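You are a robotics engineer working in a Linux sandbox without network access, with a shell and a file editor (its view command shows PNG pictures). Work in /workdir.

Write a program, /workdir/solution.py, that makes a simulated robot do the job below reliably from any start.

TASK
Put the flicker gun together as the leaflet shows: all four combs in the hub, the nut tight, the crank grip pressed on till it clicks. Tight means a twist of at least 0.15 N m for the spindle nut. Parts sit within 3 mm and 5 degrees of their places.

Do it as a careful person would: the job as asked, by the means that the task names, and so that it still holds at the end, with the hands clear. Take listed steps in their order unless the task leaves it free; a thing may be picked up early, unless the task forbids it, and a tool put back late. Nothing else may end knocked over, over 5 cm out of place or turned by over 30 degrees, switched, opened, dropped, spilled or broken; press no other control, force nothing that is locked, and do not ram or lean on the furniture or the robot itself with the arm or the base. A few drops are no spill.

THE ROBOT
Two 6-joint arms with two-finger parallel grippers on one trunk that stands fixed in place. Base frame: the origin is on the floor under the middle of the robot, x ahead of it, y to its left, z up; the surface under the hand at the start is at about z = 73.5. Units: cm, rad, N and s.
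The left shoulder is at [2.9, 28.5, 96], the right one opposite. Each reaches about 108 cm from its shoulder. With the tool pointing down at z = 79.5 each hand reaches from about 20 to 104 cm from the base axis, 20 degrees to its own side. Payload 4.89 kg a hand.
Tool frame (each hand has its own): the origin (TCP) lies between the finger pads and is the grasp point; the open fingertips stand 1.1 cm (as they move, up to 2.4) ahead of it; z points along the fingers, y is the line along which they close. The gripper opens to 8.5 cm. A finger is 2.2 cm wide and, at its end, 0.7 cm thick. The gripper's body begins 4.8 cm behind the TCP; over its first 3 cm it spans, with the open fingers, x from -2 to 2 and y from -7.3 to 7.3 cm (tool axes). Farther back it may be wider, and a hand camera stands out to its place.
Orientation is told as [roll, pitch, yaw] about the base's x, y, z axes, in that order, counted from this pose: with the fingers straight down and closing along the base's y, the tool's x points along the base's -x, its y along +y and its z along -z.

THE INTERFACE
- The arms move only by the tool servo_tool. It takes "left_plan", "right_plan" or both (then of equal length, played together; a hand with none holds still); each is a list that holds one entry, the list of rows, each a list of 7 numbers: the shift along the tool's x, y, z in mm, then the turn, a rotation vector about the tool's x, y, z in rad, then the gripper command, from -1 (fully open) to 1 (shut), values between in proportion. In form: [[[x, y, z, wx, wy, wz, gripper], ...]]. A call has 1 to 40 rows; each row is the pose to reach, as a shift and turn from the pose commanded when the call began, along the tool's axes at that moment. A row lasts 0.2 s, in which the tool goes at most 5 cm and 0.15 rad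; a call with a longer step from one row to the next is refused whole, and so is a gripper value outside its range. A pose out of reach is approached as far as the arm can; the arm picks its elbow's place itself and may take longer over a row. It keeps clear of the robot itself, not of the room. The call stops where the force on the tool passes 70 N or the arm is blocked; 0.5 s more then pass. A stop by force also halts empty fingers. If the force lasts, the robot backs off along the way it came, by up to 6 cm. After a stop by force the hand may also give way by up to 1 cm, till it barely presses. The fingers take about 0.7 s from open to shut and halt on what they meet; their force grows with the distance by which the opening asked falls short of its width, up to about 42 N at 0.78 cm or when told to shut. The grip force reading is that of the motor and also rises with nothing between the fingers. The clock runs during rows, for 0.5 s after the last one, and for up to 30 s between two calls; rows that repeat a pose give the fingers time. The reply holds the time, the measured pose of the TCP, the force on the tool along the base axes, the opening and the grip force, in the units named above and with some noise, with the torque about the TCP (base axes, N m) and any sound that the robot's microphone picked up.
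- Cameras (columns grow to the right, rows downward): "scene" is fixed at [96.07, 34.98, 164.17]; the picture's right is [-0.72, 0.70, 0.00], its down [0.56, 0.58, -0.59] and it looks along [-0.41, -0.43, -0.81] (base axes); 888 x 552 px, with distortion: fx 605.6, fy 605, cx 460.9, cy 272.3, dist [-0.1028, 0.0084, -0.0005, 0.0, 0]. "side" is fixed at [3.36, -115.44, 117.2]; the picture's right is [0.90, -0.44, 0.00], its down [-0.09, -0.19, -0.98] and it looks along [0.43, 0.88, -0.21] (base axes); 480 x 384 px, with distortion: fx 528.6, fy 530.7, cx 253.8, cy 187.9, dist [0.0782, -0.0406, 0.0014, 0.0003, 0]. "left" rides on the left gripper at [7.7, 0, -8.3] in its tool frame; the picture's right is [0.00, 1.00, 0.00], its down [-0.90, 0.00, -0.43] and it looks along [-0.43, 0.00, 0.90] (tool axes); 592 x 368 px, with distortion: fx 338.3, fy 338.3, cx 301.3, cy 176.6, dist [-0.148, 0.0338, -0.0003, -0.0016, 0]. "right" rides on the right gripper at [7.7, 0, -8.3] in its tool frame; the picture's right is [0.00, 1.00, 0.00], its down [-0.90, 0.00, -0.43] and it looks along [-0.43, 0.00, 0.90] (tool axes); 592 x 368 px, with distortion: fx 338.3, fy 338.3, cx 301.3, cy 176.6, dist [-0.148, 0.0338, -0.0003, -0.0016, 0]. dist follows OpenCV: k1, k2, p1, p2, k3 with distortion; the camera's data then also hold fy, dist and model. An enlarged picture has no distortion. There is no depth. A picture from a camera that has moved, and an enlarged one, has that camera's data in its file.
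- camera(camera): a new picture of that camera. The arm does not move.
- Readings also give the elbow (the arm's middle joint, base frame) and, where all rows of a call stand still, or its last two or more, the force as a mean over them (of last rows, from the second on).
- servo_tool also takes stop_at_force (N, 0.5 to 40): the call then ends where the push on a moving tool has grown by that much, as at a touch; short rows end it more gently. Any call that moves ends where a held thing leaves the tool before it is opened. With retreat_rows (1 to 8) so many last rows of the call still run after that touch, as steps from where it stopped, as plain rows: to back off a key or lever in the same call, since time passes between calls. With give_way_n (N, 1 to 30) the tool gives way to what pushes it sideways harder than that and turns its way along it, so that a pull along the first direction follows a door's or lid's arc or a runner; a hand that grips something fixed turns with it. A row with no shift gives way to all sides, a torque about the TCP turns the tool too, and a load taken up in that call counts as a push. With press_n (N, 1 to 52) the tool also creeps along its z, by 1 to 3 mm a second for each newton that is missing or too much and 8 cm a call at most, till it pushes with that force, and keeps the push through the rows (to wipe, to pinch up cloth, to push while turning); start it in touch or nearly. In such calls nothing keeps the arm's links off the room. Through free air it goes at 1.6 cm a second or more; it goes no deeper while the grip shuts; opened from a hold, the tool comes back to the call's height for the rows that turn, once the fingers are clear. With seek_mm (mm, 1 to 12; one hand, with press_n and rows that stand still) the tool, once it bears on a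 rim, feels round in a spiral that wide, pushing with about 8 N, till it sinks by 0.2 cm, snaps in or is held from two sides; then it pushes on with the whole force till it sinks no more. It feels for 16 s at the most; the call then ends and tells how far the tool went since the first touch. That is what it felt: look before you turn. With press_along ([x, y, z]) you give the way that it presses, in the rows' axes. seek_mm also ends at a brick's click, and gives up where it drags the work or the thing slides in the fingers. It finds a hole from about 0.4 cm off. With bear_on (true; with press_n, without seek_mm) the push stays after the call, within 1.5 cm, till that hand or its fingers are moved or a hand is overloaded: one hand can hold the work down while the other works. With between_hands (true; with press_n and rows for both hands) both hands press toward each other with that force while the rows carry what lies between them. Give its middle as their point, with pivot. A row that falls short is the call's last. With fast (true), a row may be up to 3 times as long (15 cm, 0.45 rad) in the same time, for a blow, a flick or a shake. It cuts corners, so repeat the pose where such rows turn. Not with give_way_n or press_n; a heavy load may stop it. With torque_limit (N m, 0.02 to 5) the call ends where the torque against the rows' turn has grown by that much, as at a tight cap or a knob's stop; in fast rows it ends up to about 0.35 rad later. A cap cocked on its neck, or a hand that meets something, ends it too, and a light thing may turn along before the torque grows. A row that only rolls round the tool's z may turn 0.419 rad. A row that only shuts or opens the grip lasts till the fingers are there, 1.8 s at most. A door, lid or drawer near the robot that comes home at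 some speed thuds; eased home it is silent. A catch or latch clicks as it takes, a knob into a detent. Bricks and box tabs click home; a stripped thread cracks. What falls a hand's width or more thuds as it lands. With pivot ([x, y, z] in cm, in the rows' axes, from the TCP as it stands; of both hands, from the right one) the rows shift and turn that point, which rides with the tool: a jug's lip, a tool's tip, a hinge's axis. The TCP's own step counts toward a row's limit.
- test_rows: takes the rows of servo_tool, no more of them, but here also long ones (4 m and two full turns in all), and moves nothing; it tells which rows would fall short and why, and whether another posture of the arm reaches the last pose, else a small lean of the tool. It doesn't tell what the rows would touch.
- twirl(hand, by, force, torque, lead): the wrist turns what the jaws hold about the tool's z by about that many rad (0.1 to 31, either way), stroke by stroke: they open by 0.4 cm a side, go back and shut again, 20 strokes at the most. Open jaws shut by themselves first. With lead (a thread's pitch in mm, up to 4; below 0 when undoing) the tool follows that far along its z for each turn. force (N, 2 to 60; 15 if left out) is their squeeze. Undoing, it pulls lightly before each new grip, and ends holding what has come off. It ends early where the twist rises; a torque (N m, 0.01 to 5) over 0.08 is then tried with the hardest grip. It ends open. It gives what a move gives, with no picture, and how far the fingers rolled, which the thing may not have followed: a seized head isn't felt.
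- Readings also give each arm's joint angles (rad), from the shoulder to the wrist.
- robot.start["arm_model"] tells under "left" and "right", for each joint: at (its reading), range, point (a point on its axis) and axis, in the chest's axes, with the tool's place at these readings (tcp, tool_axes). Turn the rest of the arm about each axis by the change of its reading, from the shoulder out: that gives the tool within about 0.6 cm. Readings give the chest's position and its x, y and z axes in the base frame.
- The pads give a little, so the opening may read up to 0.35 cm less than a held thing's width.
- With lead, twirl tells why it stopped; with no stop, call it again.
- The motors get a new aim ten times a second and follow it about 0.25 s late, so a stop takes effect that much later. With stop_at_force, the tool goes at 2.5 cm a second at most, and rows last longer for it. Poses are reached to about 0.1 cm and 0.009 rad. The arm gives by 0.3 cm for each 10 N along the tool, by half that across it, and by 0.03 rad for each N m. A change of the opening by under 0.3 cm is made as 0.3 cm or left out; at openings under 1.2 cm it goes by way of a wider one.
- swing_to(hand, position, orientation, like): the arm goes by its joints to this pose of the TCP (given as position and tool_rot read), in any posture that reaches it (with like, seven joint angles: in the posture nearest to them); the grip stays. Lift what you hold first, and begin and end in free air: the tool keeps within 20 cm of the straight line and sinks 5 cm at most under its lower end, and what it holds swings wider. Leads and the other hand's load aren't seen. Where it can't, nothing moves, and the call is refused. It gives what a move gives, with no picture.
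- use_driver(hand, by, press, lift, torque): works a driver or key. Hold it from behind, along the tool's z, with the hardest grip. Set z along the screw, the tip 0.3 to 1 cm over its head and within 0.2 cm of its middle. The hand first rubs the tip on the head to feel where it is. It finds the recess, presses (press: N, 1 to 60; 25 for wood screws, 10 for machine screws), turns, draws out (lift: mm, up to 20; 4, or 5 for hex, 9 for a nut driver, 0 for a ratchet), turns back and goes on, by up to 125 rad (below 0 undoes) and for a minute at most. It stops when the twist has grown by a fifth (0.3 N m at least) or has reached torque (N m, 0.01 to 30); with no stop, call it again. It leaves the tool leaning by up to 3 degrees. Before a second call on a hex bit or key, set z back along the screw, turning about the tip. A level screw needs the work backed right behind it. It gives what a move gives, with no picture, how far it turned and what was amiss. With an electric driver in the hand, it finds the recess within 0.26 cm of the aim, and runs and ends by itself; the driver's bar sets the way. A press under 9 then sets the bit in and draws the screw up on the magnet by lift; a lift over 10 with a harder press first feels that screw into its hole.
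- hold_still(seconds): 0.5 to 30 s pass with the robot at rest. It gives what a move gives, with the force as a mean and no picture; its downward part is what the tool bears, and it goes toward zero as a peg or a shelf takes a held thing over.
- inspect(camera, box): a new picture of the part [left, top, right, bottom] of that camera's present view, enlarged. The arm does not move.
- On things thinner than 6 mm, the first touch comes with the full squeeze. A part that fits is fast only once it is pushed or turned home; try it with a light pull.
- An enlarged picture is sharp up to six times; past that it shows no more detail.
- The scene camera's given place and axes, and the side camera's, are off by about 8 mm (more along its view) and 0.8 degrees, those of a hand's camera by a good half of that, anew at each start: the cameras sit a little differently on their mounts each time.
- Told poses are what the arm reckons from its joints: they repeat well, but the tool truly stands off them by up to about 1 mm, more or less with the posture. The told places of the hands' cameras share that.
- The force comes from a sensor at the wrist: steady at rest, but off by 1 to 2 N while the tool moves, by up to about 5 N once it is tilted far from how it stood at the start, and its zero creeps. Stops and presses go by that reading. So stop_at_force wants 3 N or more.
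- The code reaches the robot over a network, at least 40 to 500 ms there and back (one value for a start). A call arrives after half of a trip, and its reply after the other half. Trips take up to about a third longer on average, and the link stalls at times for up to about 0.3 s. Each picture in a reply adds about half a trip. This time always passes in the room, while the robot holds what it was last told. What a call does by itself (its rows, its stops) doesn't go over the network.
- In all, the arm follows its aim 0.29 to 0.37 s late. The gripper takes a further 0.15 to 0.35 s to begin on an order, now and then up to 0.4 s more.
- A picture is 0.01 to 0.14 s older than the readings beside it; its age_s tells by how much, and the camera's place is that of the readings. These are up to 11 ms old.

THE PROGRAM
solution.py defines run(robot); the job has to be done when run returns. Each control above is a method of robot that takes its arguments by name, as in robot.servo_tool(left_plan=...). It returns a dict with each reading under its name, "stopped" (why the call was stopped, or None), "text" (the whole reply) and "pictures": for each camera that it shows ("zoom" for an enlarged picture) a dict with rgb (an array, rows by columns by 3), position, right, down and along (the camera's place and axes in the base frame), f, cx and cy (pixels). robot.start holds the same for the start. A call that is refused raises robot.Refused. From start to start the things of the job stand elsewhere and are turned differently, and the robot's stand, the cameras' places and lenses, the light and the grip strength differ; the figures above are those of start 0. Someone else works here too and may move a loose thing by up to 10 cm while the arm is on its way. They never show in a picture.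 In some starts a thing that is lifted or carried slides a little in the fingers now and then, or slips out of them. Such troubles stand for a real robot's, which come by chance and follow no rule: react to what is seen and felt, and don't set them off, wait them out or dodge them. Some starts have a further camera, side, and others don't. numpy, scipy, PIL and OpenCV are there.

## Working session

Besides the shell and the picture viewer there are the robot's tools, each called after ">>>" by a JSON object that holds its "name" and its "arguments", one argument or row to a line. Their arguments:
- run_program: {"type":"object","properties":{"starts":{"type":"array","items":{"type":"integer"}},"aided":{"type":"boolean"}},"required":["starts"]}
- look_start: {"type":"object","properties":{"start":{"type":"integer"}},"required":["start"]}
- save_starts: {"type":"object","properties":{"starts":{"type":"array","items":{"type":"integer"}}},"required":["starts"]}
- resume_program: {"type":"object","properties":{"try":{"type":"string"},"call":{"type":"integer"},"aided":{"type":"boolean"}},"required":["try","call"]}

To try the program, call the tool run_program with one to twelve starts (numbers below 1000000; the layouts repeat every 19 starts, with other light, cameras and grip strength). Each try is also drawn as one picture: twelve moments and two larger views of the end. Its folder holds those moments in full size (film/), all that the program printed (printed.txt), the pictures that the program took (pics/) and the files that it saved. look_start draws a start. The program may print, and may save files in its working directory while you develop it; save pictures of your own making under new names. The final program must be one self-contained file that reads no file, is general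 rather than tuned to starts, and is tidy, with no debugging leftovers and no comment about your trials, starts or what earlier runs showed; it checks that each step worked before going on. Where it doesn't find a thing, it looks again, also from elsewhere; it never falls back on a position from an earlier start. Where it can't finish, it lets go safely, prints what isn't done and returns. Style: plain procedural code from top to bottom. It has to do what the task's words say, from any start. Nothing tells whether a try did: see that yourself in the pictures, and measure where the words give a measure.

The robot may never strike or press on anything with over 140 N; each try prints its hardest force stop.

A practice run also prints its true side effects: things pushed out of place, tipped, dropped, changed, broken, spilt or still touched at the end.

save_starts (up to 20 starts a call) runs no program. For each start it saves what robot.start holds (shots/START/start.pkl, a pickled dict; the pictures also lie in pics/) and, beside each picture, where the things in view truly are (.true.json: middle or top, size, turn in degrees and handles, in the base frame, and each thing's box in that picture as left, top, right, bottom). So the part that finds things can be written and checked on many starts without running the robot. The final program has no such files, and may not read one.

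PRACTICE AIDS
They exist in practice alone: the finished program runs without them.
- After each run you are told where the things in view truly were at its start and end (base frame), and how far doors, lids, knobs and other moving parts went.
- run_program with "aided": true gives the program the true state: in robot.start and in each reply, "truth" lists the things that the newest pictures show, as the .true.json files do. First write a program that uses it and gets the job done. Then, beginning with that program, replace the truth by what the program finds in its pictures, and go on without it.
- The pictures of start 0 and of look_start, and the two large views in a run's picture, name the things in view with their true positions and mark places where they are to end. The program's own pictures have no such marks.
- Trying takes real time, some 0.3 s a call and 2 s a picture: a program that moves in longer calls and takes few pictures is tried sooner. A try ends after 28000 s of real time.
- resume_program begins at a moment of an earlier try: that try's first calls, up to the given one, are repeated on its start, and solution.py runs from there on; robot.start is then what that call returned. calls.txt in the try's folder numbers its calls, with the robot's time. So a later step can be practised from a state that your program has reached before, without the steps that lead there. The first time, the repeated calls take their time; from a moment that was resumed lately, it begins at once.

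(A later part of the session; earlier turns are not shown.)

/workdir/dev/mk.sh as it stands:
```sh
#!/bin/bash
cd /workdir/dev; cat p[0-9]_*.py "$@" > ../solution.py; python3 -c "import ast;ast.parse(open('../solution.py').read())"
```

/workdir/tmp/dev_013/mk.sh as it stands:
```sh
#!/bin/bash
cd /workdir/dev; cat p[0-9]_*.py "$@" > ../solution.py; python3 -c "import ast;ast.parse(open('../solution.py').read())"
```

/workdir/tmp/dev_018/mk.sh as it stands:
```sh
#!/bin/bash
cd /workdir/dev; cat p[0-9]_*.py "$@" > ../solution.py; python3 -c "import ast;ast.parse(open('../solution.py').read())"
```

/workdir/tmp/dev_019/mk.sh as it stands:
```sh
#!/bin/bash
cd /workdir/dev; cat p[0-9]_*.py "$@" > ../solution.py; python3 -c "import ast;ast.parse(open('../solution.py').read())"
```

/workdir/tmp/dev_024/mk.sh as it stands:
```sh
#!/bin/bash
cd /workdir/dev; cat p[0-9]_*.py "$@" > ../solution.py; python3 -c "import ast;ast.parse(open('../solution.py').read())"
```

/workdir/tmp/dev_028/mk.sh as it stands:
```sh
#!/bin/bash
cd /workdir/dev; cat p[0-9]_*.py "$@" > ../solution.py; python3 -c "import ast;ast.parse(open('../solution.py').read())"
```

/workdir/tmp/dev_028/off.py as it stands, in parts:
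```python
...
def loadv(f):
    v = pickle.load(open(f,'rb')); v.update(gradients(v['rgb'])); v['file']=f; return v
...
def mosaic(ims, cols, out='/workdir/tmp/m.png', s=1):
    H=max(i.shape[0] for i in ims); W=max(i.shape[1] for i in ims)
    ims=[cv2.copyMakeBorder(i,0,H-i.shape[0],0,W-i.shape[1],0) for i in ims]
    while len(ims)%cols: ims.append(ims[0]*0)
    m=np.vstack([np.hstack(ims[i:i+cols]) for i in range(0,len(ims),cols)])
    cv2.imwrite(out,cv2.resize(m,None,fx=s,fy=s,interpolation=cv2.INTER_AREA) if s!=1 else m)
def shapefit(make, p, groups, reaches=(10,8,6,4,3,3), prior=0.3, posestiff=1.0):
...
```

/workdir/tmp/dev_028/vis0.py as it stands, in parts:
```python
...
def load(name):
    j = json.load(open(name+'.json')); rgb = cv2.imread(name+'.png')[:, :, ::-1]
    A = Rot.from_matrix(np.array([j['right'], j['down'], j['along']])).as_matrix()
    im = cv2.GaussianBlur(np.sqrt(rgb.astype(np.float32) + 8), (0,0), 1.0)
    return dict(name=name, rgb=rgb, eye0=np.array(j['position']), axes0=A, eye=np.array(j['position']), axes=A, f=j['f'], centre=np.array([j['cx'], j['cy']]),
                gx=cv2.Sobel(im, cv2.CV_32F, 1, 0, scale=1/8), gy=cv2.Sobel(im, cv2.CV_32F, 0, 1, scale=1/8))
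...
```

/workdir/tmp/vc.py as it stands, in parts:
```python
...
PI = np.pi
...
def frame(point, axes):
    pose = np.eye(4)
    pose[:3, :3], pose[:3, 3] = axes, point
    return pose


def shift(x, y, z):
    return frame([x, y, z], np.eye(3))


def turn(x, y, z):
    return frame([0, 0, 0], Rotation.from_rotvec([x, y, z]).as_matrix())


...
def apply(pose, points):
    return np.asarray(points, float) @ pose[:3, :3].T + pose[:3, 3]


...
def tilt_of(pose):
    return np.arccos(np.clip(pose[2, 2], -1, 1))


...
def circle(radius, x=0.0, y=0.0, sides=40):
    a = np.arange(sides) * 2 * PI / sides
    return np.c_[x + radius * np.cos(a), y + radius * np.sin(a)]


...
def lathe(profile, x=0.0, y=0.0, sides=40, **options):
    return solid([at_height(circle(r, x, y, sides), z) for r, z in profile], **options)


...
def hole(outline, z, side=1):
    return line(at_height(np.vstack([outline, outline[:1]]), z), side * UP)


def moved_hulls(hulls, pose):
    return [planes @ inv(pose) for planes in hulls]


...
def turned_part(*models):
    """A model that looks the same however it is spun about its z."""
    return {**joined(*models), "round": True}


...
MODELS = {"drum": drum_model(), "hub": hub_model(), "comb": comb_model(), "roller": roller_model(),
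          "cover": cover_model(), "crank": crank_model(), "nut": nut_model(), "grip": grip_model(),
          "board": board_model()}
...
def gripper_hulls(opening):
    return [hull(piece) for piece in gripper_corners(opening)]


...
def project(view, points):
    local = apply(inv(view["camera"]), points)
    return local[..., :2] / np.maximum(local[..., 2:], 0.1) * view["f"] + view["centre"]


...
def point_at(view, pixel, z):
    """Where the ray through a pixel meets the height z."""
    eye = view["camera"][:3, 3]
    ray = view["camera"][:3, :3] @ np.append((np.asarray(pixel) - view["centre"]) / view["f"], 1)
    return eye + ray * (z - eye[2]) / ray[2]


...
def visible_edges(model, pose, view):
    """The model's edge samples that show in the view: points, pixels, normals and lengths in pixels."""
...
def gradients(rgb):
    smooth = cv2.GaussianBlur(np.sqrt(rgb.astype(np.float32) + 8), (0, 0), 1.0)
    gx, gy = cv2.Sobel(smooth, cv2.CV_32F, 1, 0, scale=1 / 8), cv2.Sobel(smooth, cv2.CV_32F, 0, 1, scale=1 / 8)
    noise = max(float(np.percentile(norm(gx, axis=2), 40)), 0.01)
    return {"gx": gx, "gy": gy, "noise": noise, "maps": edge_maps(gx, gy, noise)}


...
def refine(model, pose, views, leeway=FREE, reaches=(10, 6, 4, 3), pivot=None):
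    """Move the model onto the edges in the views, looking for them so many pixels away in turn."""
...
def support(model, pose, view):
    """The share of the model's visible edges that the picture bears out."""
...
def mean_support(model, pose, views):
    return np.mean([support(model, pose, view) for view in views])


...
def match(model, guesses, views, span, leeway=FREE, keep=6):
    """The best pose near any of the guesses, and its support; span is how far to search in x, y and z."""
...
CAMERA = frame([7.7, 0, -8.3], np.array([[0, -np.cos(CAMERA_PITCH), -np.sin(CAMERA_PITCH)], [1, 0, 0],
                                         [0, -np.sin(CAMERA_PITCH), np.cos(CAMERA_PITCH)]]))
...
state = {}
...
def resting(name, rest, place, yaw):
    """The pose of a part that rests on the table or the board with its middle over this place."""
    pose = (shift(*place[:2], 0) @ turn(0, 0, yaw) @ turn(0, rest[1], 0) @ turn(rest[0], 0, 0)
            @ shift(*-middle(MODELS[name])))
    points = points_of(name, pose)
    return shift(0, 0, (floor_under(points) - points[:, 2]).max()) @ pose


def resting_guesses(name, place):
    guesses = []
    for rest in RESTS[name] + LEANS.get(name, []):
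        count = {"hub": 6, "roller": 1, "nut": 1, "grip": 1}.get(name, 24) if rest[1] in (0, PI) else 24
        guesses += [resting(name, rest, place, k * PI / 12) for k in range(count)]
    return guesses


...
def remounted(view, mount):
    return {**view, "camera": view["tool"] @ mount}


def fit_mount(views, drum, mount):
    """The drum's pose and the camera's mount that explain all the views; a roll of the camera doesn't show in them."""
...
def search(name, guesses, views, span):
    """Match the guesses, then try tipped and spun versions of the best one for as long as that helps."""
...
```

View /workdir/runs/030_start153/film.png

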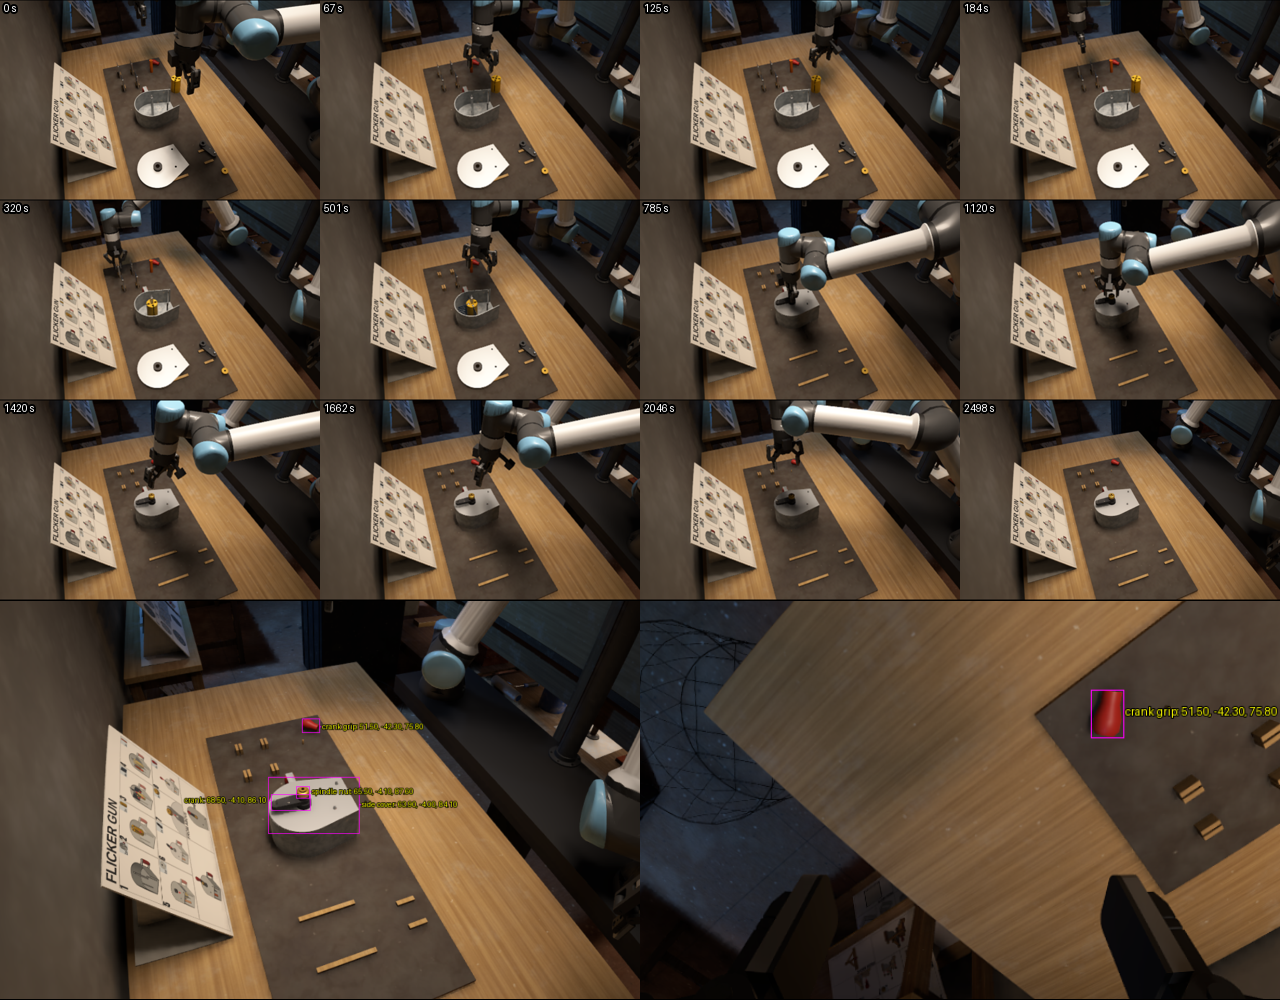

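```bash
cd /workdir; grep -n -E "twirl|hold_still" runs/030_start153/calls.txt; sed -n 365,500p runs/030_start153/calls.txt | awk '{printf "%s:%s:%s  ", $1,$2,substr($4,1,4)} END{print ""}'; ls runs/030_start153/pics | grep png | sort -n | tr '\n' ' ' | cut -c1-4000
```

```text
381:381 837.6 s hold_still
447:447 1015.8 s twirl
448:448 1067.5 s twirl
449:449 1120.0 s twirl
450:450 1172.6 s twirl
451:451 1205.9 s twirl
452:452 1207.4 s hold_still
365:799.5:insp  366:808.2:serv  367:809.3:serv  368:809.4:insp  369:813.2:serv  370:814.2:serv  371:814.2:insp  372:815.8:serv  373:819.7:serv  374:824.2:serv  375:824.3:insp  376:826.2:serv  377:830.0:serv  378:832.1:serv  379:834.3:serv  380:836.0:serv  381:837.6:hold  382:839.2:serv  383:841.2:serv  384:844.1:serv  385:846.9:serv  386:847.0:insp  387:849.4:serv  388:849.5:insp  389:851.7:serv  390:851.8:insp  391:855.6:serv  392:855.7:insp  393:857.9:serv  394:858.0:insp  395:860.4:serv  396:860.5:insp  397:864.7:serv  398:866.5:serv  399:868.6:serv  400:868.7:insp  401:871.1:serv  402:871.2:insp  403:873.4:serv  404:873.5:insp  405:885.2:serv  406:885.3:insp  407:890.3:serv  408:890.4:insp  409:899.8:serv  410:902.7:serv  411:902.8:insp  412:906.6:serv  413:906.7:insp  414:912.3:serv  415:916.5:serv  416:917.7:serv  417:917.8:insp  418:921.6:serv  419:922.6:serv  420:922.6:insp  421:927.6:serv  422:929.1:serv  423:929.2:insp  424:933.0:serv  425:934.1:serv  426:934.2:insp  427:936.6:serv  428:938.3:serv  429:942.8:serv  430:942.9:insp  431:944.9:serv  432:948.6:serv  433:950.1:serv  434:952.3:serv  435:956.6:serv  436:956.7:insp  437:958.1:serv  438:958.2:insp  439:959.7:insp  440:961.2:serv  441:962.1:serv  442:963.0:serv  443:964.0:serv  444:964.9:serv  445:965.8:serv  446:972.9:serv  447:1015.8:twir  448:1067.5:twir  449:1120.0:twir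  450:1172.6:twir  451:1205.9:twir  452:1207.4:hold  453:1209.0:serv  454:1210.9:serv  455:1215.8:serv  456:1217.8:serv  457:1217.8:insp  458:1220.2:serv  459:1220.3:insp  460:1222.5:serv  461:1222.6:insp  462:1226.5:serv  463:1226.5:insp  464:1228.8:serv  465:1228.8:insp  466:1231.3:serv  467:1231.3:insp  468:1235.0:serv  469:1236.7:serv  470:1239.4:serv  471:1239.5:insp  472:1242.0:serv  473:1242.1:insp  474:1244.3:serv  475:1244.4:insp  476:1254.8:serv  477:1254.9:insp  478:1260.3:serv  479:1264.2:serv  480:1264.3:insp  481:1275.3:serv  482:1277.8:serv  483:1283.4:serv  484:1283.5:insp  485:1287.3:serv  486:1287.4:insp  487:1291.5:serv  488:1292.7:serv  489:1292.7:insp  490:1296.5:serv  491:1297.5:serv  492:1297.6:insp  493:1302.7:serv  494:1303.9:serv  495:1304.0:insp  496:1309.4:serv  497:1313.3:serv  498:1314.3:serv  499:1314.4:insp  500:1318.4:serv  
000_left.png 000_right.png 000_scene.png 000_side.png 001_left.png 002_right.png 006_zoom.png 008_zoom.png 010_zoom.png 013_zoom.png 015_zoom.png 017_zoom.png 021_zoom.png 023_zoom.png 026_zoom.png 028_zoom.png 031_zoom.png 033_zoom.png 037_zoom.png 043_zoom.png 045_zoom.png 048_zoom.png 052_zoom.png 055_zoom.png 059_zoom.png 064_zoom.png 068_zoom.png 072_zoom.png 075_zoom.png 077_zoom.png 080_zoom.png 082_zoom.png 084_zoom.png 089_zoom.png 093_zoom.png 096_zoom.png 099_zoom.png 101_zoom.png 103_zoom.png 106_zoom.png 108_zoom.png 110_zoom.png 113_zoom.png 118_zoom.png 121_zoom.png 125_zoom.png 127_zoom.png 132_zoom.png 142_zoom.png 144_zoom.png 145_zoom.png 160_zoom.png 162_zoom.png 165_zoom.png 167_zoom.png 171_zoom.png 180_zoom.png 182_zoom.png 183_zoom.png 198_zoom.png 200_zoom.png 202_zoom.png 205_zoom.png 209_zoom.png 218_zoom.png 220_zoom.png 221_zoom.png 231_zoom.png 233_zoom.png 235_zoom.png 237_zoom.png 242_zoom.png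 250_zoom.png 252_zoom.png 253_zoom.png 267_zoom.png 270_zoom.png 272_zoom.png 274_zoom.png 278_zoom.png 286_zoom.png 288_zoom.png 289_zoom.png 303_zoom.png 305_zoom.png 307_zoom.png 309_zoom.png 314_zoom.png 320_zoom.png 322_zoom.png 323_zoom.png 332_zoom.png 334_zoom.png 337_zoom.png 339_zoom.png 343_zoom.png 345_zoom.png 349_zoom.png 357_zoom.png 359_zoom.png 360_zoom.png 374_zoom.png 376_zoom.png 379_zoom.png 382_zoom.png 386_zoom.png 392_zoom.png 394_zoom.png 395_zoom.png 409_zoom.png 411_zoom.png 414_zoom.png 417_zoom.png 421_zoom.png 433_zoom.png 435_zoom.png 437_zoom.png 439_zoom.png 441_zoom.png 443_zoom.png 447_zoom.png 449_zoom.png 451_zoom.png 454_zoom.png 456_zoom.png 459_zoom.png 461_zoom.png 465_zoom.png 468_zoom.png 471_zoom.png 475_zoom.png 479_zoom.png 485_zoom.png 487_zoom.png 488_zoom.png 509_zoom.png 511_zoom.png 513_zoom.png 515_zoom.png 517_zoom.png 519_zoom.png 523_zoom.png 525_zoom.png 527_zoom.png 529_zoom.png 532_zoom.png 537_zoom.png 539_zoom.png 542_zoom.png 545_zoom.png 548_zoom.png 552_zoom.png 555_zoom.png 559_zoom.png 562_zoom.png 565_zoom.png 571_zoom.png 575_zoom.png 579_zoom.png 581_zoom.png 583_zoom.png 585_zoom.png 587_zoom.png 589_zoom.png 592_zoom.png 594_zoom.png 596_zoom.png 598_zoom.png 601_zoom.png 604_zoom.png 606_zoom.png 610_zoom.png 613_zoom.png 617_zoom.png 620_zoom.png 623_zoom.png 626_zoom.png 629_zoom.png 632_zoom.png 635_zoom.png 639_zoom.png 641_zoom.png 643_zoom.png 645_zoom.png 647_zoom.png 649_zoom.png 651_zoom.png 654_zoom.png 656_zoom.png 658_zoom.png 660_zoom.png 663_zoom.png 666_zoom.png 668_zoom.png 673_zoom.png 676_zoom.png 680_zoom.png 683_zoom.png 686_zoom.png 690_zoom.png 692_zoom.png 694_zoom.png 696_zoom.png 698_zoom.png 700_zoom.png 702_zoom.png 705_zoom.png 707_zoom.png 709_zoom.png 711_zoom.png 714_zoom.png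 717_zoom.png 719_zoom.png 722_zoom.png 725_zoom.png 728_zoom.png 731_zoom.png 734_zoom.png 737_zoom.png 740_zoom.png 743_zoom.png 748_zoom.png 751_zoom.png 755_zoom.png 757_zoom.png 759_zoom.png 761_zoom.png 763_zoom.png 765_zoom.png 768_zoom.png 770_zoom.png 772_zoom.png 774_zoom.png 776_zoom.png 779_zoom.png 781_zoom.png 784_zoom.png 787_zoom.png 791_zoom.png 794_zoom.png 798_zoom.png 802_zoom.png 805_zoom.png 808_zoom.png 811_zoom.png 814_zoom.png 816_zoom.png 818_zoom.png 820_zoom.png 822_zoom.png 824_zoom.png 826_zoom.png 829_zoom.png 831_zoom.png 833_zoom.png 835_zoom.png 838_zoom.png 843_zoom.png 847_zoom.png 850_zoom.png 854_zoom.png 857_zoom.png 860_zoom.png 863_zoom.png 866_zoom.png 869_zoom.png 872_zoom.png 875_zoom.png 878_zoom.png 880_zoom.png 882_zoom.png 884_zoom.png 886_zoom.png 888_zoom.png 890_zoom.png 893_zoom.png 895_zoom.png 897_zoom.png 899_zoom.png 902_zoom.png 905_zoom.png 907_zoom.png 911_zoom.png 914_zoom.png 918_zoom.png 921_zoom.png 924_zoom.png 927_zoom.png 929_zoom.png 931_zoom.png 933_zoom.png 935_zoom.png 937_zoom.png 939_zoom.png 942_zoom.png 944_zoom.png 946_zoom.png 948_zoom.png 951_zoom.png 955_zoom.png 957_zoom.png 960_zoom.png 963_zoom.png 966_zoom.png 969_zoom.png 973_zoom.png 976_zoom.png 980_zo
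```

```bash
cd /workdir && python3 - <<'E'
import cv2, numpy as np, glob
d='runs/030_start153/'
fs=[d+'pics/%s_zoom.png'%n for n in (471,475,479,485,487,488,537,539,542,545,548,552)]
ims=[cv2.putText(cv2.resize(cv2.imread(f),(480,300)),f[-12:-9],(5,20),0,0.7,(0,255,255),2) for f in fs]
cv2.imwrite('tmp/m153.png',np.vstack([np.hstack(ims[i:i+3]) for i in range(0,12,3)]))
E
cat > solution.py <<'E'
def run(robot):
    print(robot.start['text'])
    for _ in range(5):
        r = robot.twirl(hand='left', by=12, force=20, lead=1.0, torque=0.25)
        print([l for l in r['text'].split('\n') if not l.startswith(('right', 'chest', 'left_joint', 'left_elbow'))])
        p = robot.camera(camera='left')
        t = p.get('truth'); t = t['things'] if isinstance(t, dict) else t
        print([(x['name'], x['centre'], x['yaw'], x['tilt']) for x in t if 'nut' in x['name']])
        if r['stopped']: break
E
```

```text
(no output)
```

View /workdir/tmp/m153.png

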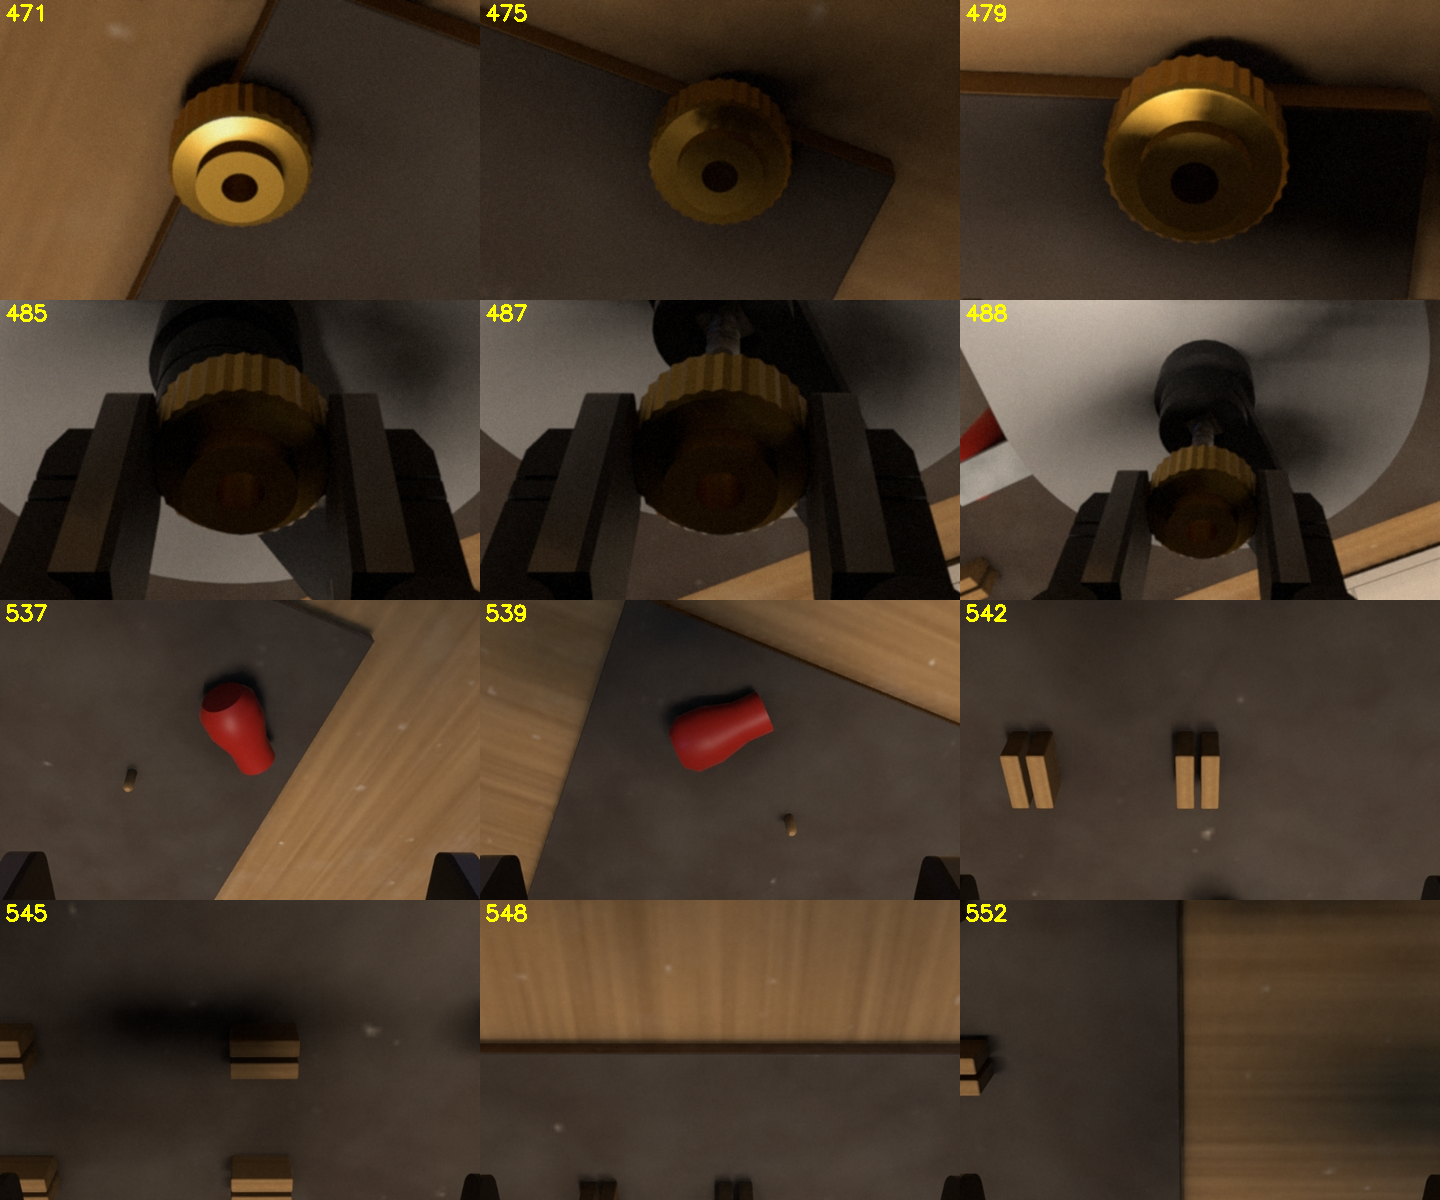

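```bash
cd /workdir && dev/mk.sh && grep -H "search nut" runs/*/log.txt | grep -v -E ", (0|1|2|3)\)\]" | awk '$5>0.5 || $6>0.5' | cut -c1-220 | tail -40; echo; grep -H "RELAY" runs/*/log.txt | grep " nut " | cut -c1-250; cat runs/030_start153/pics/471_zoom.json
```

```text
runs/018_start55/log.txt:[161|126|c74]    search nut q 0.79 at [45.2  6.6 74.4] centre [45.52  6.67 74.62] tilt 43 true [([45.5, 6.6, 74.6], -63.0, 43)] v029
runs/018_start55/log.txt:[518|453|c234]    search nut q 0.78 at [45.3  6.5 74.5] centre [45.52  6.7  74.62] tilt 43 true [([45.5, 6.6, 74.6], -63.0, 43)] v078
runs/018_start55/log.txt:[890|795|c407]    search nut q 0.78 at [45.7  7.6 74.7] centre [45.51  6.66 74.63] tilt 43 true [([45.5, 6.6, 74.6], -63.0, 43)] v126
runs/018_start55/log.txt:[1304|1111|c567]    search nut q 0.81 at [45.2  6.5 74.5] centre [45.51  6.69 74.61] tilt 43 true [([45.5, 6.6, 74.6], -63.0, 43)] v181
runs/018_start55/log.txt:[1611|1338|c682]    search nut q 0.78 at [45.4  6.8 74.5] centre [45.54  6.67 74.6 ] tilt 43 true [([45.5, 6.6, 74.6], -63.0, 43)] v224
runs/018_start55/log.txt:[1946|1547|c808]    search nut q 0.78 at [45.2  6.6 74.5] centre [45.5   6.7  74.64] tilt 43 true [([45.5, 6.6, 74.6], -63.0, 43)] v269
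runs/018_start55/log.txt:[2172|1703|c909]    search nut q 0.78 at [45.2  6.5 74.5] centre [45.53  6.67 74.62] tilt 43 true [([45.5, 6.6, 74.6], -63.0, 43)] v305
runs/018_start55/log.txt:[2708|2141|c1136]    search nut q 0.78 at [45.2  6.6 74.3] centre [45.52  6.68 74.61] tilt 43 true [([45.5, 6.6, 74.6], -63.0, 43)] v366
runs/018_start55/log.txt:[2887|2256|c1217]    search nut q 0.73 at [45.2  6.5 74.3] centre [45.51  6.69 74.56] tilt 43 true [([45.5, 6.6, 74.6], -63.0, 43)] v392
runs/018_start55/log.txt:[3297|2732|c1443]    search nut q 0.80 at [45.9  6.6 74.7] centre [46.03  6.55 74.49] tilt 15 true [([46.0, 6.5, 74.5], -73.0, 16)] v428
runs/018_start55/log.txt:[3426|2822|c1500]    search nut q 0.76 at [45.6  6.6 74.6] centre [45.83  6.68 74.65] tilt 43 true [([45.9, 6.6, 74.6], -70.0, 43)] v446
runs/019_start71/log.txt:[1108|957|c470]    search nut q 0.74 at [61.  11.7 75.2] centre [60.73 11.32 75.66] tilt 90 true [([60.8, 11.3, 75.6], -56.0, 90)] v141
runs/023_start74/log.txt:[178|107|c74]    search nut q 0.79 at [45.5  6.4 74.2] centre [45.56  6.52 74.6 ] tilt 43 true [([45.5, 6.6, 74.6], -63.0, 43)] v029
runs/023_start74/log.txt:[1104|880|c441]    search nut q 0.81 at [46.   7.1 74.7] centre [46.05  6.99 74.47] tilt 14 true [([46.0, 7.0, 74.5], -62.0, 15)] v131
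runs/026_start112/log.txt:[165|123|c74]    search nut q 0.78 at [45.3  6.5 74.3] centre [45.54  6.52 74.67] tilt 43 true [([45.5, 6.6, 74.6], -63.0, 43)] v029
runs/027_start131/log.txt:[154|128|c74]    search nut q 0.79 at [45.3  6.4 74.3] centre [45.59  6.54 74.63] tilt 43 true [([45.5, 6.6, 74.6], -63.0, 43)] v029

runs/012_start15/log.txt:[816|759|c364]    plan RELAY [54.00 0.00 73.47] lean 0.0 0.0 head 180.0 left nut cost 0.0 grasp [0.00 -0.00 2.87] lean 0.0 0.0 head 151.4 | pick tilt 1 str 50.2 roll 0.01 | put tilt 0 str 52.6 roll -0.01 cpu 0.1
runs/018_start53/log.txt:[902|879|c423]    plan RELAY [54.00 0.00 73.47] lean 0.0 0.0 head -30.0 left nut cost 0.0 grasp [-0.00 0.00 2.87] lean -0.0 -0.0 head -3.0 | pick tilt 1 str 50.3 roll 0.06 | put tilt 0 str 52.6 roll 0.07 cpu 0.1
runs/019_start71/log.txt:[1108|957|c470]    plan RELAY [50.00 0.00 73.49] lean 0.0 0.0 head 120.0 left nut cost 4.5 grasp [-1.57 0.01 2.69] lean -0.2 -46.4 head 179.8 | pick tilt 44 str 46.4 roll -1.05 | put tilt 46 str 71.1 roll 0.28 cpu 0.1
runs/019_start72/log.txt:[829|777|c373]    plan RELAY [54.00 0.00 73.48] lean 0.0 0.0 head -30.0 left nut cost 0.0 grasp [-0.00 -0.00 2.87] lean 0.0 -0.0 head 4.6 | pick tilt 2 str 50.3 roll -0.07 | put tilt 0 str 52.6 roll -0.06 cpu 0.1
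runs/026_start110/log.txt:[806|1026|c358]    plan RELAY [54.00 0.00 73.43] lean 0.0 0.0 head 75.0 left nut cost 0.0 grasp [0.00 0.00 2.87] lean -0.0 0.0 head -105.6 | pick tilt 0 str 50.6 roll 0.02 | put tilt 0 str 52.6 roll 0.03 cpu 0.1
runs/026_start110/log.txt:[909|1111|c405]    plan RELAY [54.00 0.00 73.49] lean 0.0 0.0 head 150.0 left nut cost 0.0 grasp [0.00 -0.00 2.87] lean 0.0 0.0 head 178.9 | pick tilt 1 str 56.9 roll -0.02 | put tilt 0 str 52.6 roll 0.04 cpu 0.1
runs/027_start129/log.txt:[818|1008|c363]    plan RELAY [54.00 0.00 73.53] lean 0.0 0.0 head -30.0 left nut cost 0.0 grasp [-0.00 0.00 2.87] lean -0.0 -0.0 head -0.7 | pick tilt 1 str 50.4 roll 0.02 | put tilt 0 str 52.6 roll 0.03 cpu 0.1
{"position": [42.07, 51.0, 96.29], "right": [0.9235, 0.3835, 0.0004], "down": [0.3174, -0.7649, 0.5606], "along": [0.2154, -0.5176, -0.8282], "f": 1658.2, "cx": 321.9, "cy": 182.0, "age_s": 0.081}
```

```bash
cd /workdir && python3 - <<'E'
import cv2, numpy as np
d='runs/030_start153/pics/'
ims=[cv2.imread(d+'%s_zoom.png'%n) for n in (459,461,471,479)]
print([i.shape for i in ims])
ims=[np.uint8(255*(i/255.)**0.6) for i in ims]
ims=[cv2.resize(i,(750,466),interpolation=cv2.INTER_CUBIC) for i in ims]
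cv2.imwrite('tmp/m153b.png',np.vstack([np.hstack(ims[:2]),np.hstack(ims[2:])]))
E
cat tmp/nutfit.py | head -50
```

```text
[(373, 592, 3), (373, 592, 3), (373, 592, 3), (373, 592, 3)]
exec(open('/workdir/dev/off.py').read())
groups=pickle.load(open('tmp/groups.pkl','rb'))
def make(p):
    r,z1,z2,rt,zt,rh=p
    return joined(lathe([(0.8, 0), (0.8, z1)], top=False, gap=0.27), lathe([(r, z1), (r, z2), (rt, zt)], gap=0.27), hole(circle(rh), zt), hole(circle(rh), 0, -1))
p=[1.33,0.5,1.5,1.27,1.6,0.333]
q0=[mean_support(MODELS['nut'],g[0],g[1]) for g in groups]
p=shapefit(make,p,groups,reaches=(5,4,3,3,3),prior=[0.1,0.1,0.1,0.1,0.001,0.1])
print(p.round(3)); m=make(p)
print(np.round(q0,2),np.round([mean_support(m,g[0],g[1]) for g in groups],2),[fmt(g[0]) for g in groups])
```

View /workdir/tmp/m153b.png

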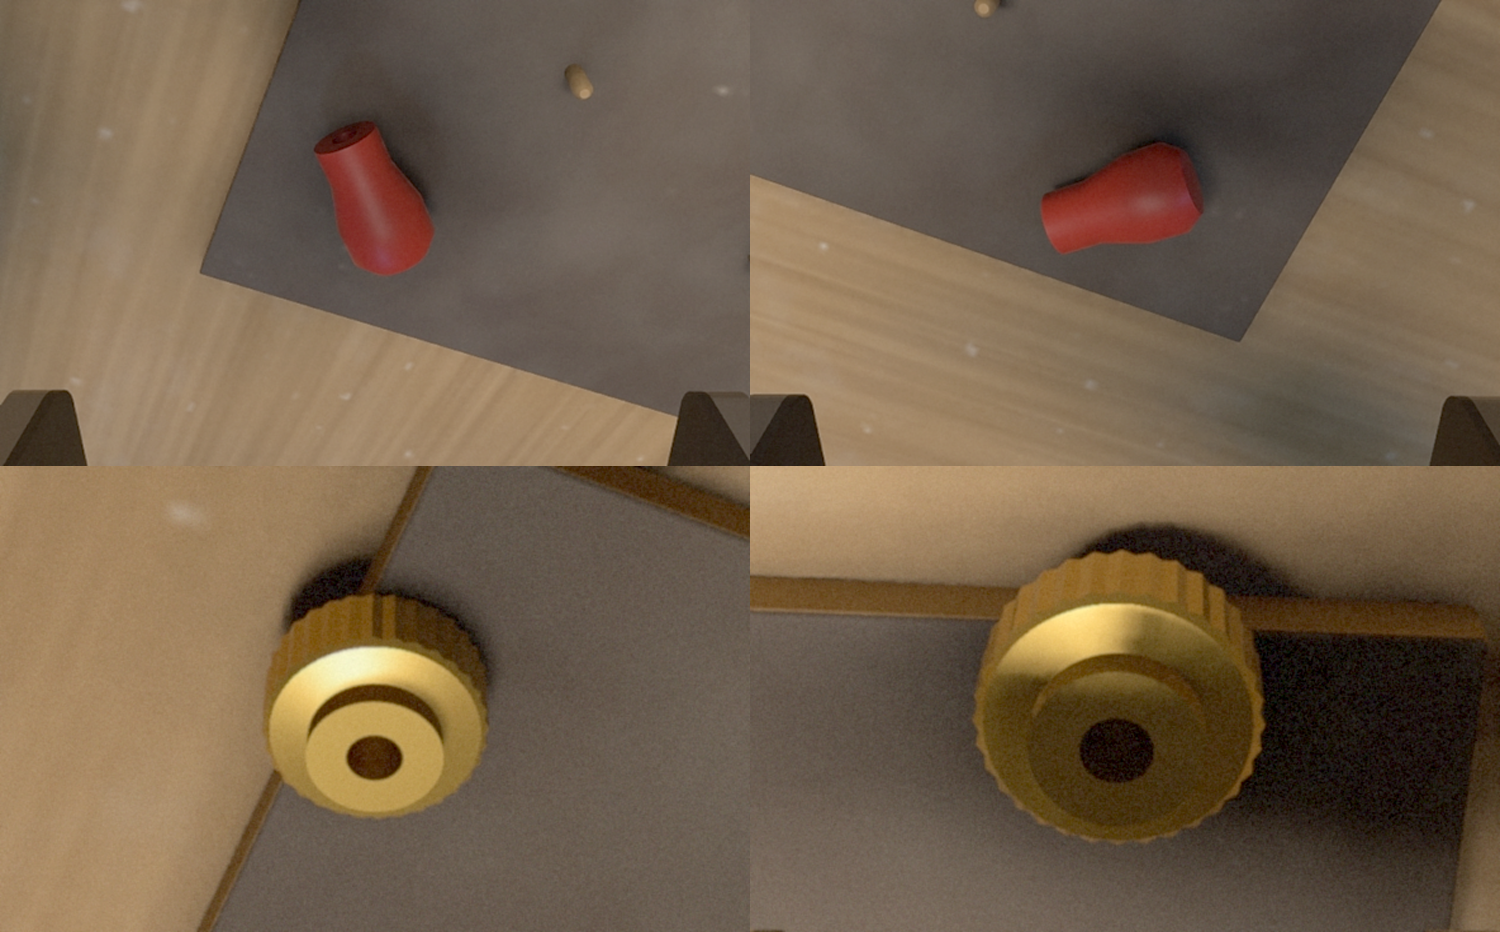

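```bash
cd /workdir && cat dev/off.py | head -70; cat > tmp/load153.py <<'E'
import glob, json, pickle, sys
for _f in sorted(glob.glob('/workdir/dev/p[0-9]_*.py')): exec(open(_f).read())
def pic(run,n,mount=CAMERA,width=8.5):
    d='/workdir/runs/%s/pics/%03d_zoom'%(run,n); j=json.load(open(d+'.json')); rgb=cv2.imread(d+'.png')[:,:,::-1].copy()
    cam=frame(j['position'],Rotation.from_matrix(np.transpose([j['right'],j['down'],j['along']])).as_matrix()); tool=cam@inv(CAMERA)
    return {'rgb':rgb,'size':np.array(rgb.shape[1::-1]),'f':j['f'],'centre':np.array([j['cx'],j['cy']]),'tool':tool,'camera':tool@mount,'blockers':moved_hulls(gripper_hulls(width)[:6],tool),**gradients(rgb),'id':n}
def fmt(T): return '[%.2f %.2f %.2f] tilt %.1f'%(*T[:3,3],np.degrees(tilt_of(T)))
def overlay(model,pose,v,sc=1):
    im=np.ascontiguousarray(np.uint8(255*(v['rgb'][:,:,::-1]/255.)**0.7)); im=cv2.resize(im,None,fx=sc,fy=sc,interpolation=cv2.INTER_CUBIC)
    for x,y in (visible_edges(model,pose,v)[1]+0.5)*sc-0.5: cv2.circle(im,(int(x*16),int(y*16)),16,(0,255,0),-1,cv2.LINE_AA,4)
    return im
E
cat > tmp/n153.py <<'E'
exec(open('tmp/load153.py').read())
R='030_start153'
vs=[pic(R,n) for n in (26,28,31,33)]
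drum=shift(65.5,-4,74.4)
drum,mount=fit_mount(vs,*fit_mount(vs,drum,CAMERA))
print(fmt(drum),fmt(inv(CAMERA)@mount),[round(support(MODELS['drum'],drum,remounted(v,mount)),2) for v in vs])
state['board']=shift(65,-4,drum[2,3]); state['drum']=drum
pickle.dump((drum,mount),open('tmp/m153.pkl','wb'))
for ns in ((465,468),(471,475),(471,475,479)):
    vs=[pic(R,n,mount) for n in ns]
    p=point_at(pic(R,471,mount),[296,185],75.5)
    for rest in ((0,0),(0,PI)):
        g=resting('nut',rest,p,0)
        pose,q=match(MODELS['nut'],[g],vs,(1,1,1))
        print(ns,rest,'q %.2f'%q,apply(pose,[0,0,0.8]).round(2),fmt(pose),[round(support(MODELS['nut'],pose,v),2) for v in vs],[int(visible_edges(MODELS['nut'],pose,v)[3].sum()) for v in vs])
E
python3 tmp/n153.py
```

```text
import pickle, glob, json, sys, os, time
for _f in sorted(glob.glob('/workdir/dev/p[0-9]_*.py')): exec(open(_f).read())
NAMES = {'slotted hub':'hub','spring comb':'comb','flick roller':'roller','side cover':'cover','crank':'crank','spindle nut':'nut','crank grip':'grip','gun drum':'drum','flicker gun work board':'board'}
def loadv(f):
    v = pickle.load(open(f,'rb')); v.update(gradients(v['rgb'])); v['file']=f; return v
def drawn(view, *items, s=1):
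    im = cv2.resize(np.ascontiguousarray(view['rgb'][:, :, ::-1]), None, fx=s, fy=s, interpolation=cv2.INTER_CUBIC)
    for model, pose in items:
        for u, v in (visible_edges(MODELS[model] if isinstance(model, str) else model, pose, view)[1]+0.5)*s-0.5:
            cv2.circle(im, (int(u*16), int(v*16)), 12, (0, 255, 0), -1, cv2.LINE_AA, 4)
    return im
def label(im, text):
    cv2.putText(im, text, (4,16), 0, 0.55, (0,255,255), 1); return im
def fmt(T): return '[%.2f %.2f %.2f] lean %.1f %.1f head %.1f' % (*T[:3, 3], *np.degrees(lean_of(T[:3, 2]))[:2], np.degrees(heading(T)))
def mosaic(ims, cols, out='/workdir/tmp/m.png', s=1):
    H=max(i.shape[0] for i in ims); W=max(i.shape[1] for i in ims)
    ims=[cv2.copyMakeBorder(i,0,H-i.shape[0],0,W-i.shape[1],0) for i in ims]
    while len(ims)%cols: ims.append(ims[0]*0)
    m=np.vstack([np.hstack(ims[i:i+cols]) for i in range(0,len(ims),cols)])
    cv2.imwrite(out,cv2.resize(m,None,fx=s,fy=s,interpolation=cv2.INTER_AREA) if s!=1 else m)
def shapefit(make, p, groups, reaches=(10,8,6,4,3,3), prior=0.3, posestiff=1.0):
    "groups: list of [pose, views]"
    from scipy.spatial import cKDTree
    p=np.array(p,float); p0=p.copy()
    for reach in reaches:
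        m=make(p); R=[];O=[];W=[]; n=len(p)+6*len(groups); ds=[]
        for k in range(len(p)):
            q=p.copy(); q[k]+=1e-6; e=make(q)['edges']
            if len(e)!=len(m['edges']): q[k]-=2e-6; e=2*m['edges']-make(q)['edges']
            ds.append((e[:,:3]-m['edges'][:,:3])/1e-6)
        for gi,(pose,views) in enumerate(groups):
            for v in views:
                pts,sl,off,w=edge_equations(m,pose,v,reach)
                idx=cKDTree(apply(pose,m['edges'][:,:3])).query(pts)[1]
                rows=np.zeros((len(pts),n)); rows[:,len(p)+6*gi:len(p)+6*gi+6]=np.c_[np.cross(pts-pose[:3,3],sl),sl]
                for k in range(len(p)): rows[:,k]=((ds[k][idx]@pose[:3,:3].T)*sl).sum(1)
                R.append(rows);O.append(off);W.append(w)
        st=np.r_[1/np.broadcast_to(prior,p.shape)**2, posestiff*np.ones(6*len(groups))]
        step=robust_solution(np.vstack(R),np.concatenate(O),np.concatenate(W),reach,st,np.r_[p0-p,np.zeros(6*len(groups))])
        p+=step[:len(p)]
        for gi,g in enumerate(groups): g[0]=nudged(g[0],step[len(p)+6*gi:len(p)+6*gi+6],g[0][:3,3])
    return p
[65.58 -4.00 74.46] tilt 0.0 [0.39 -0.16 0.54] tilt 0.5 [0.0, 0.84, 0.84, 0.84]
(465, 468) (0, 0) q 0.63 [47.67 37.45 74.74] [47.69 37.46 73.94] tilt 2.0 [0.68, 0.58] [435, 470]
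(465, 468) (0, 3.141592653589793) q 0.60 [47.62 37.44 75.24] [47.63 37.44 76.04] tilt 179.6 [0.62, 0.59] [551, 552]
(471, 475) (0, 0) q 0.54 [47.65 37.43 74.8 ] [47.66 37.42 74.00] tilt 1.2 [0.65, 0.43] [1014, 1069]
(471, 475) (0, 3.141592653589793) q 0.59 [47.64 37.44 75.26] [47.64 37.44 76.06] tilt 179.9 [0.64, 0.54] [1297, 1287]
(471, 475, 479) (0, 0) q 0.56 [47.64 37.44 74.77] [47.64 37.44 73.97] tilt 0.2 [0.62, 0.4, 0.67] [1010, 1055, 1351]
(471, 475, 479) (0, 3.141592653589793) q 0.54 [47.64 37.44 75.26] [47.63 37.44 76.06] tilt 179.7 [0.64, 0.51, 0.48] [1298, 1300, 1677]
```

```bash
cd /workdir && cat > tmp/n153b.py <<'E'
exec(open('dev/off.py').read()); exec(open('tmp/load153.py').read())
R='030_start153'; drum,mount=pickle.load(open('tmp/m153.pkl','rb'))
def make(p):
    rc,z1,r1,z2,r,z3,rt,rh=p
    return turned_part(lathe([(rc, 0), (rc, z1)]), lathe([(rc,z1),(r1,z2),(r,z3),(rt,1.6)]), hole(circle(rh),1.6), hole(circle(rh),0,-1))
flip=shift(47.64,37.44,76.06)@turn(0,PI,0)
groups=[[flip.copy(),[pic(R,n,mount) for n in (471,475,479,465,468)]]]
for run,ids in (('019_start71',(140,141)),('027_start131',(28,29)),('026_start112',(28,29))):
    vs=[loadv(glob.glob('runs/%s/v%03d_*.pkl'%(run,i))[0]) for i in ids]
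    t=[t for t in vs[0]['truth'] if 'nut' in t['name']][0]; state['board']=vs[0]['board']
    pose,q=search('nut',resting_guesses('nut',np.array(t['centre'])),vs,1.0); print(run,q,fmt(pose)); groups.append([pose,vs])
p=[0.8,0.35,1.3,0.6,1.343,1.38,1.25,0.33]
print('old',[round(mean_support(MODELS['nut'],refine(MODELS['nut'],g[0],g[1]),g[1]),2) for g in groups])
p=shapefit(make,p,groups,reaches=(8,6,5,4,3,3,3),prior=0.1); print(p.round(3)); m=make(p)
print('new',[round(mean_support(m,g[0],g[1]),2) for g in groups],[fmt(g[0]) for g in groups])
def crop(g,v):
    im=overlay(m,g[0],v,2); c=(project(v,apply(g[0],[0,0,0.8]))*2).astype(int); h=int(2*1.9*v['f']/norm(g[0][:3,3]-v['camera'][:3,3]))
    return cv2.resize(cv2.getRectSubPix(im,(2*h,2*h),tuple(map(float,c))),(400,400))
mosaic([crop(g,v) for g in groups for v in g[1]],4)
E
python3 tmp/n153b.py
```

```text
019_start71 0.7379060589121922 [61.39 11.78 75.66] tilt 90.1
027_start131 0.7820892806634079 [46.13 6.65 74.05] tilt 43.4
026_start112 0.7830579991055258 [46.08 6.60 74.08] tilt 43.0
old [np.float64(0.56), np.float64(0.74), np.float64(0.78), np.float64(0.78)]
[0.807 0.372 1.262 0.471 1.362 1.429 1.279 0.329]
new [np.float64(0.65), np.float64(0.8), np.float64(0.76), np.float64(0.72)] ['[47.64 37.44 76.06] tilt 179.4', '[61.39 11.78 75.66] tilt 90.4', '[46.15 6.67 74.07] tilt 44.6', '[46.09 6.68 74.13] tilt 44.5']
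```

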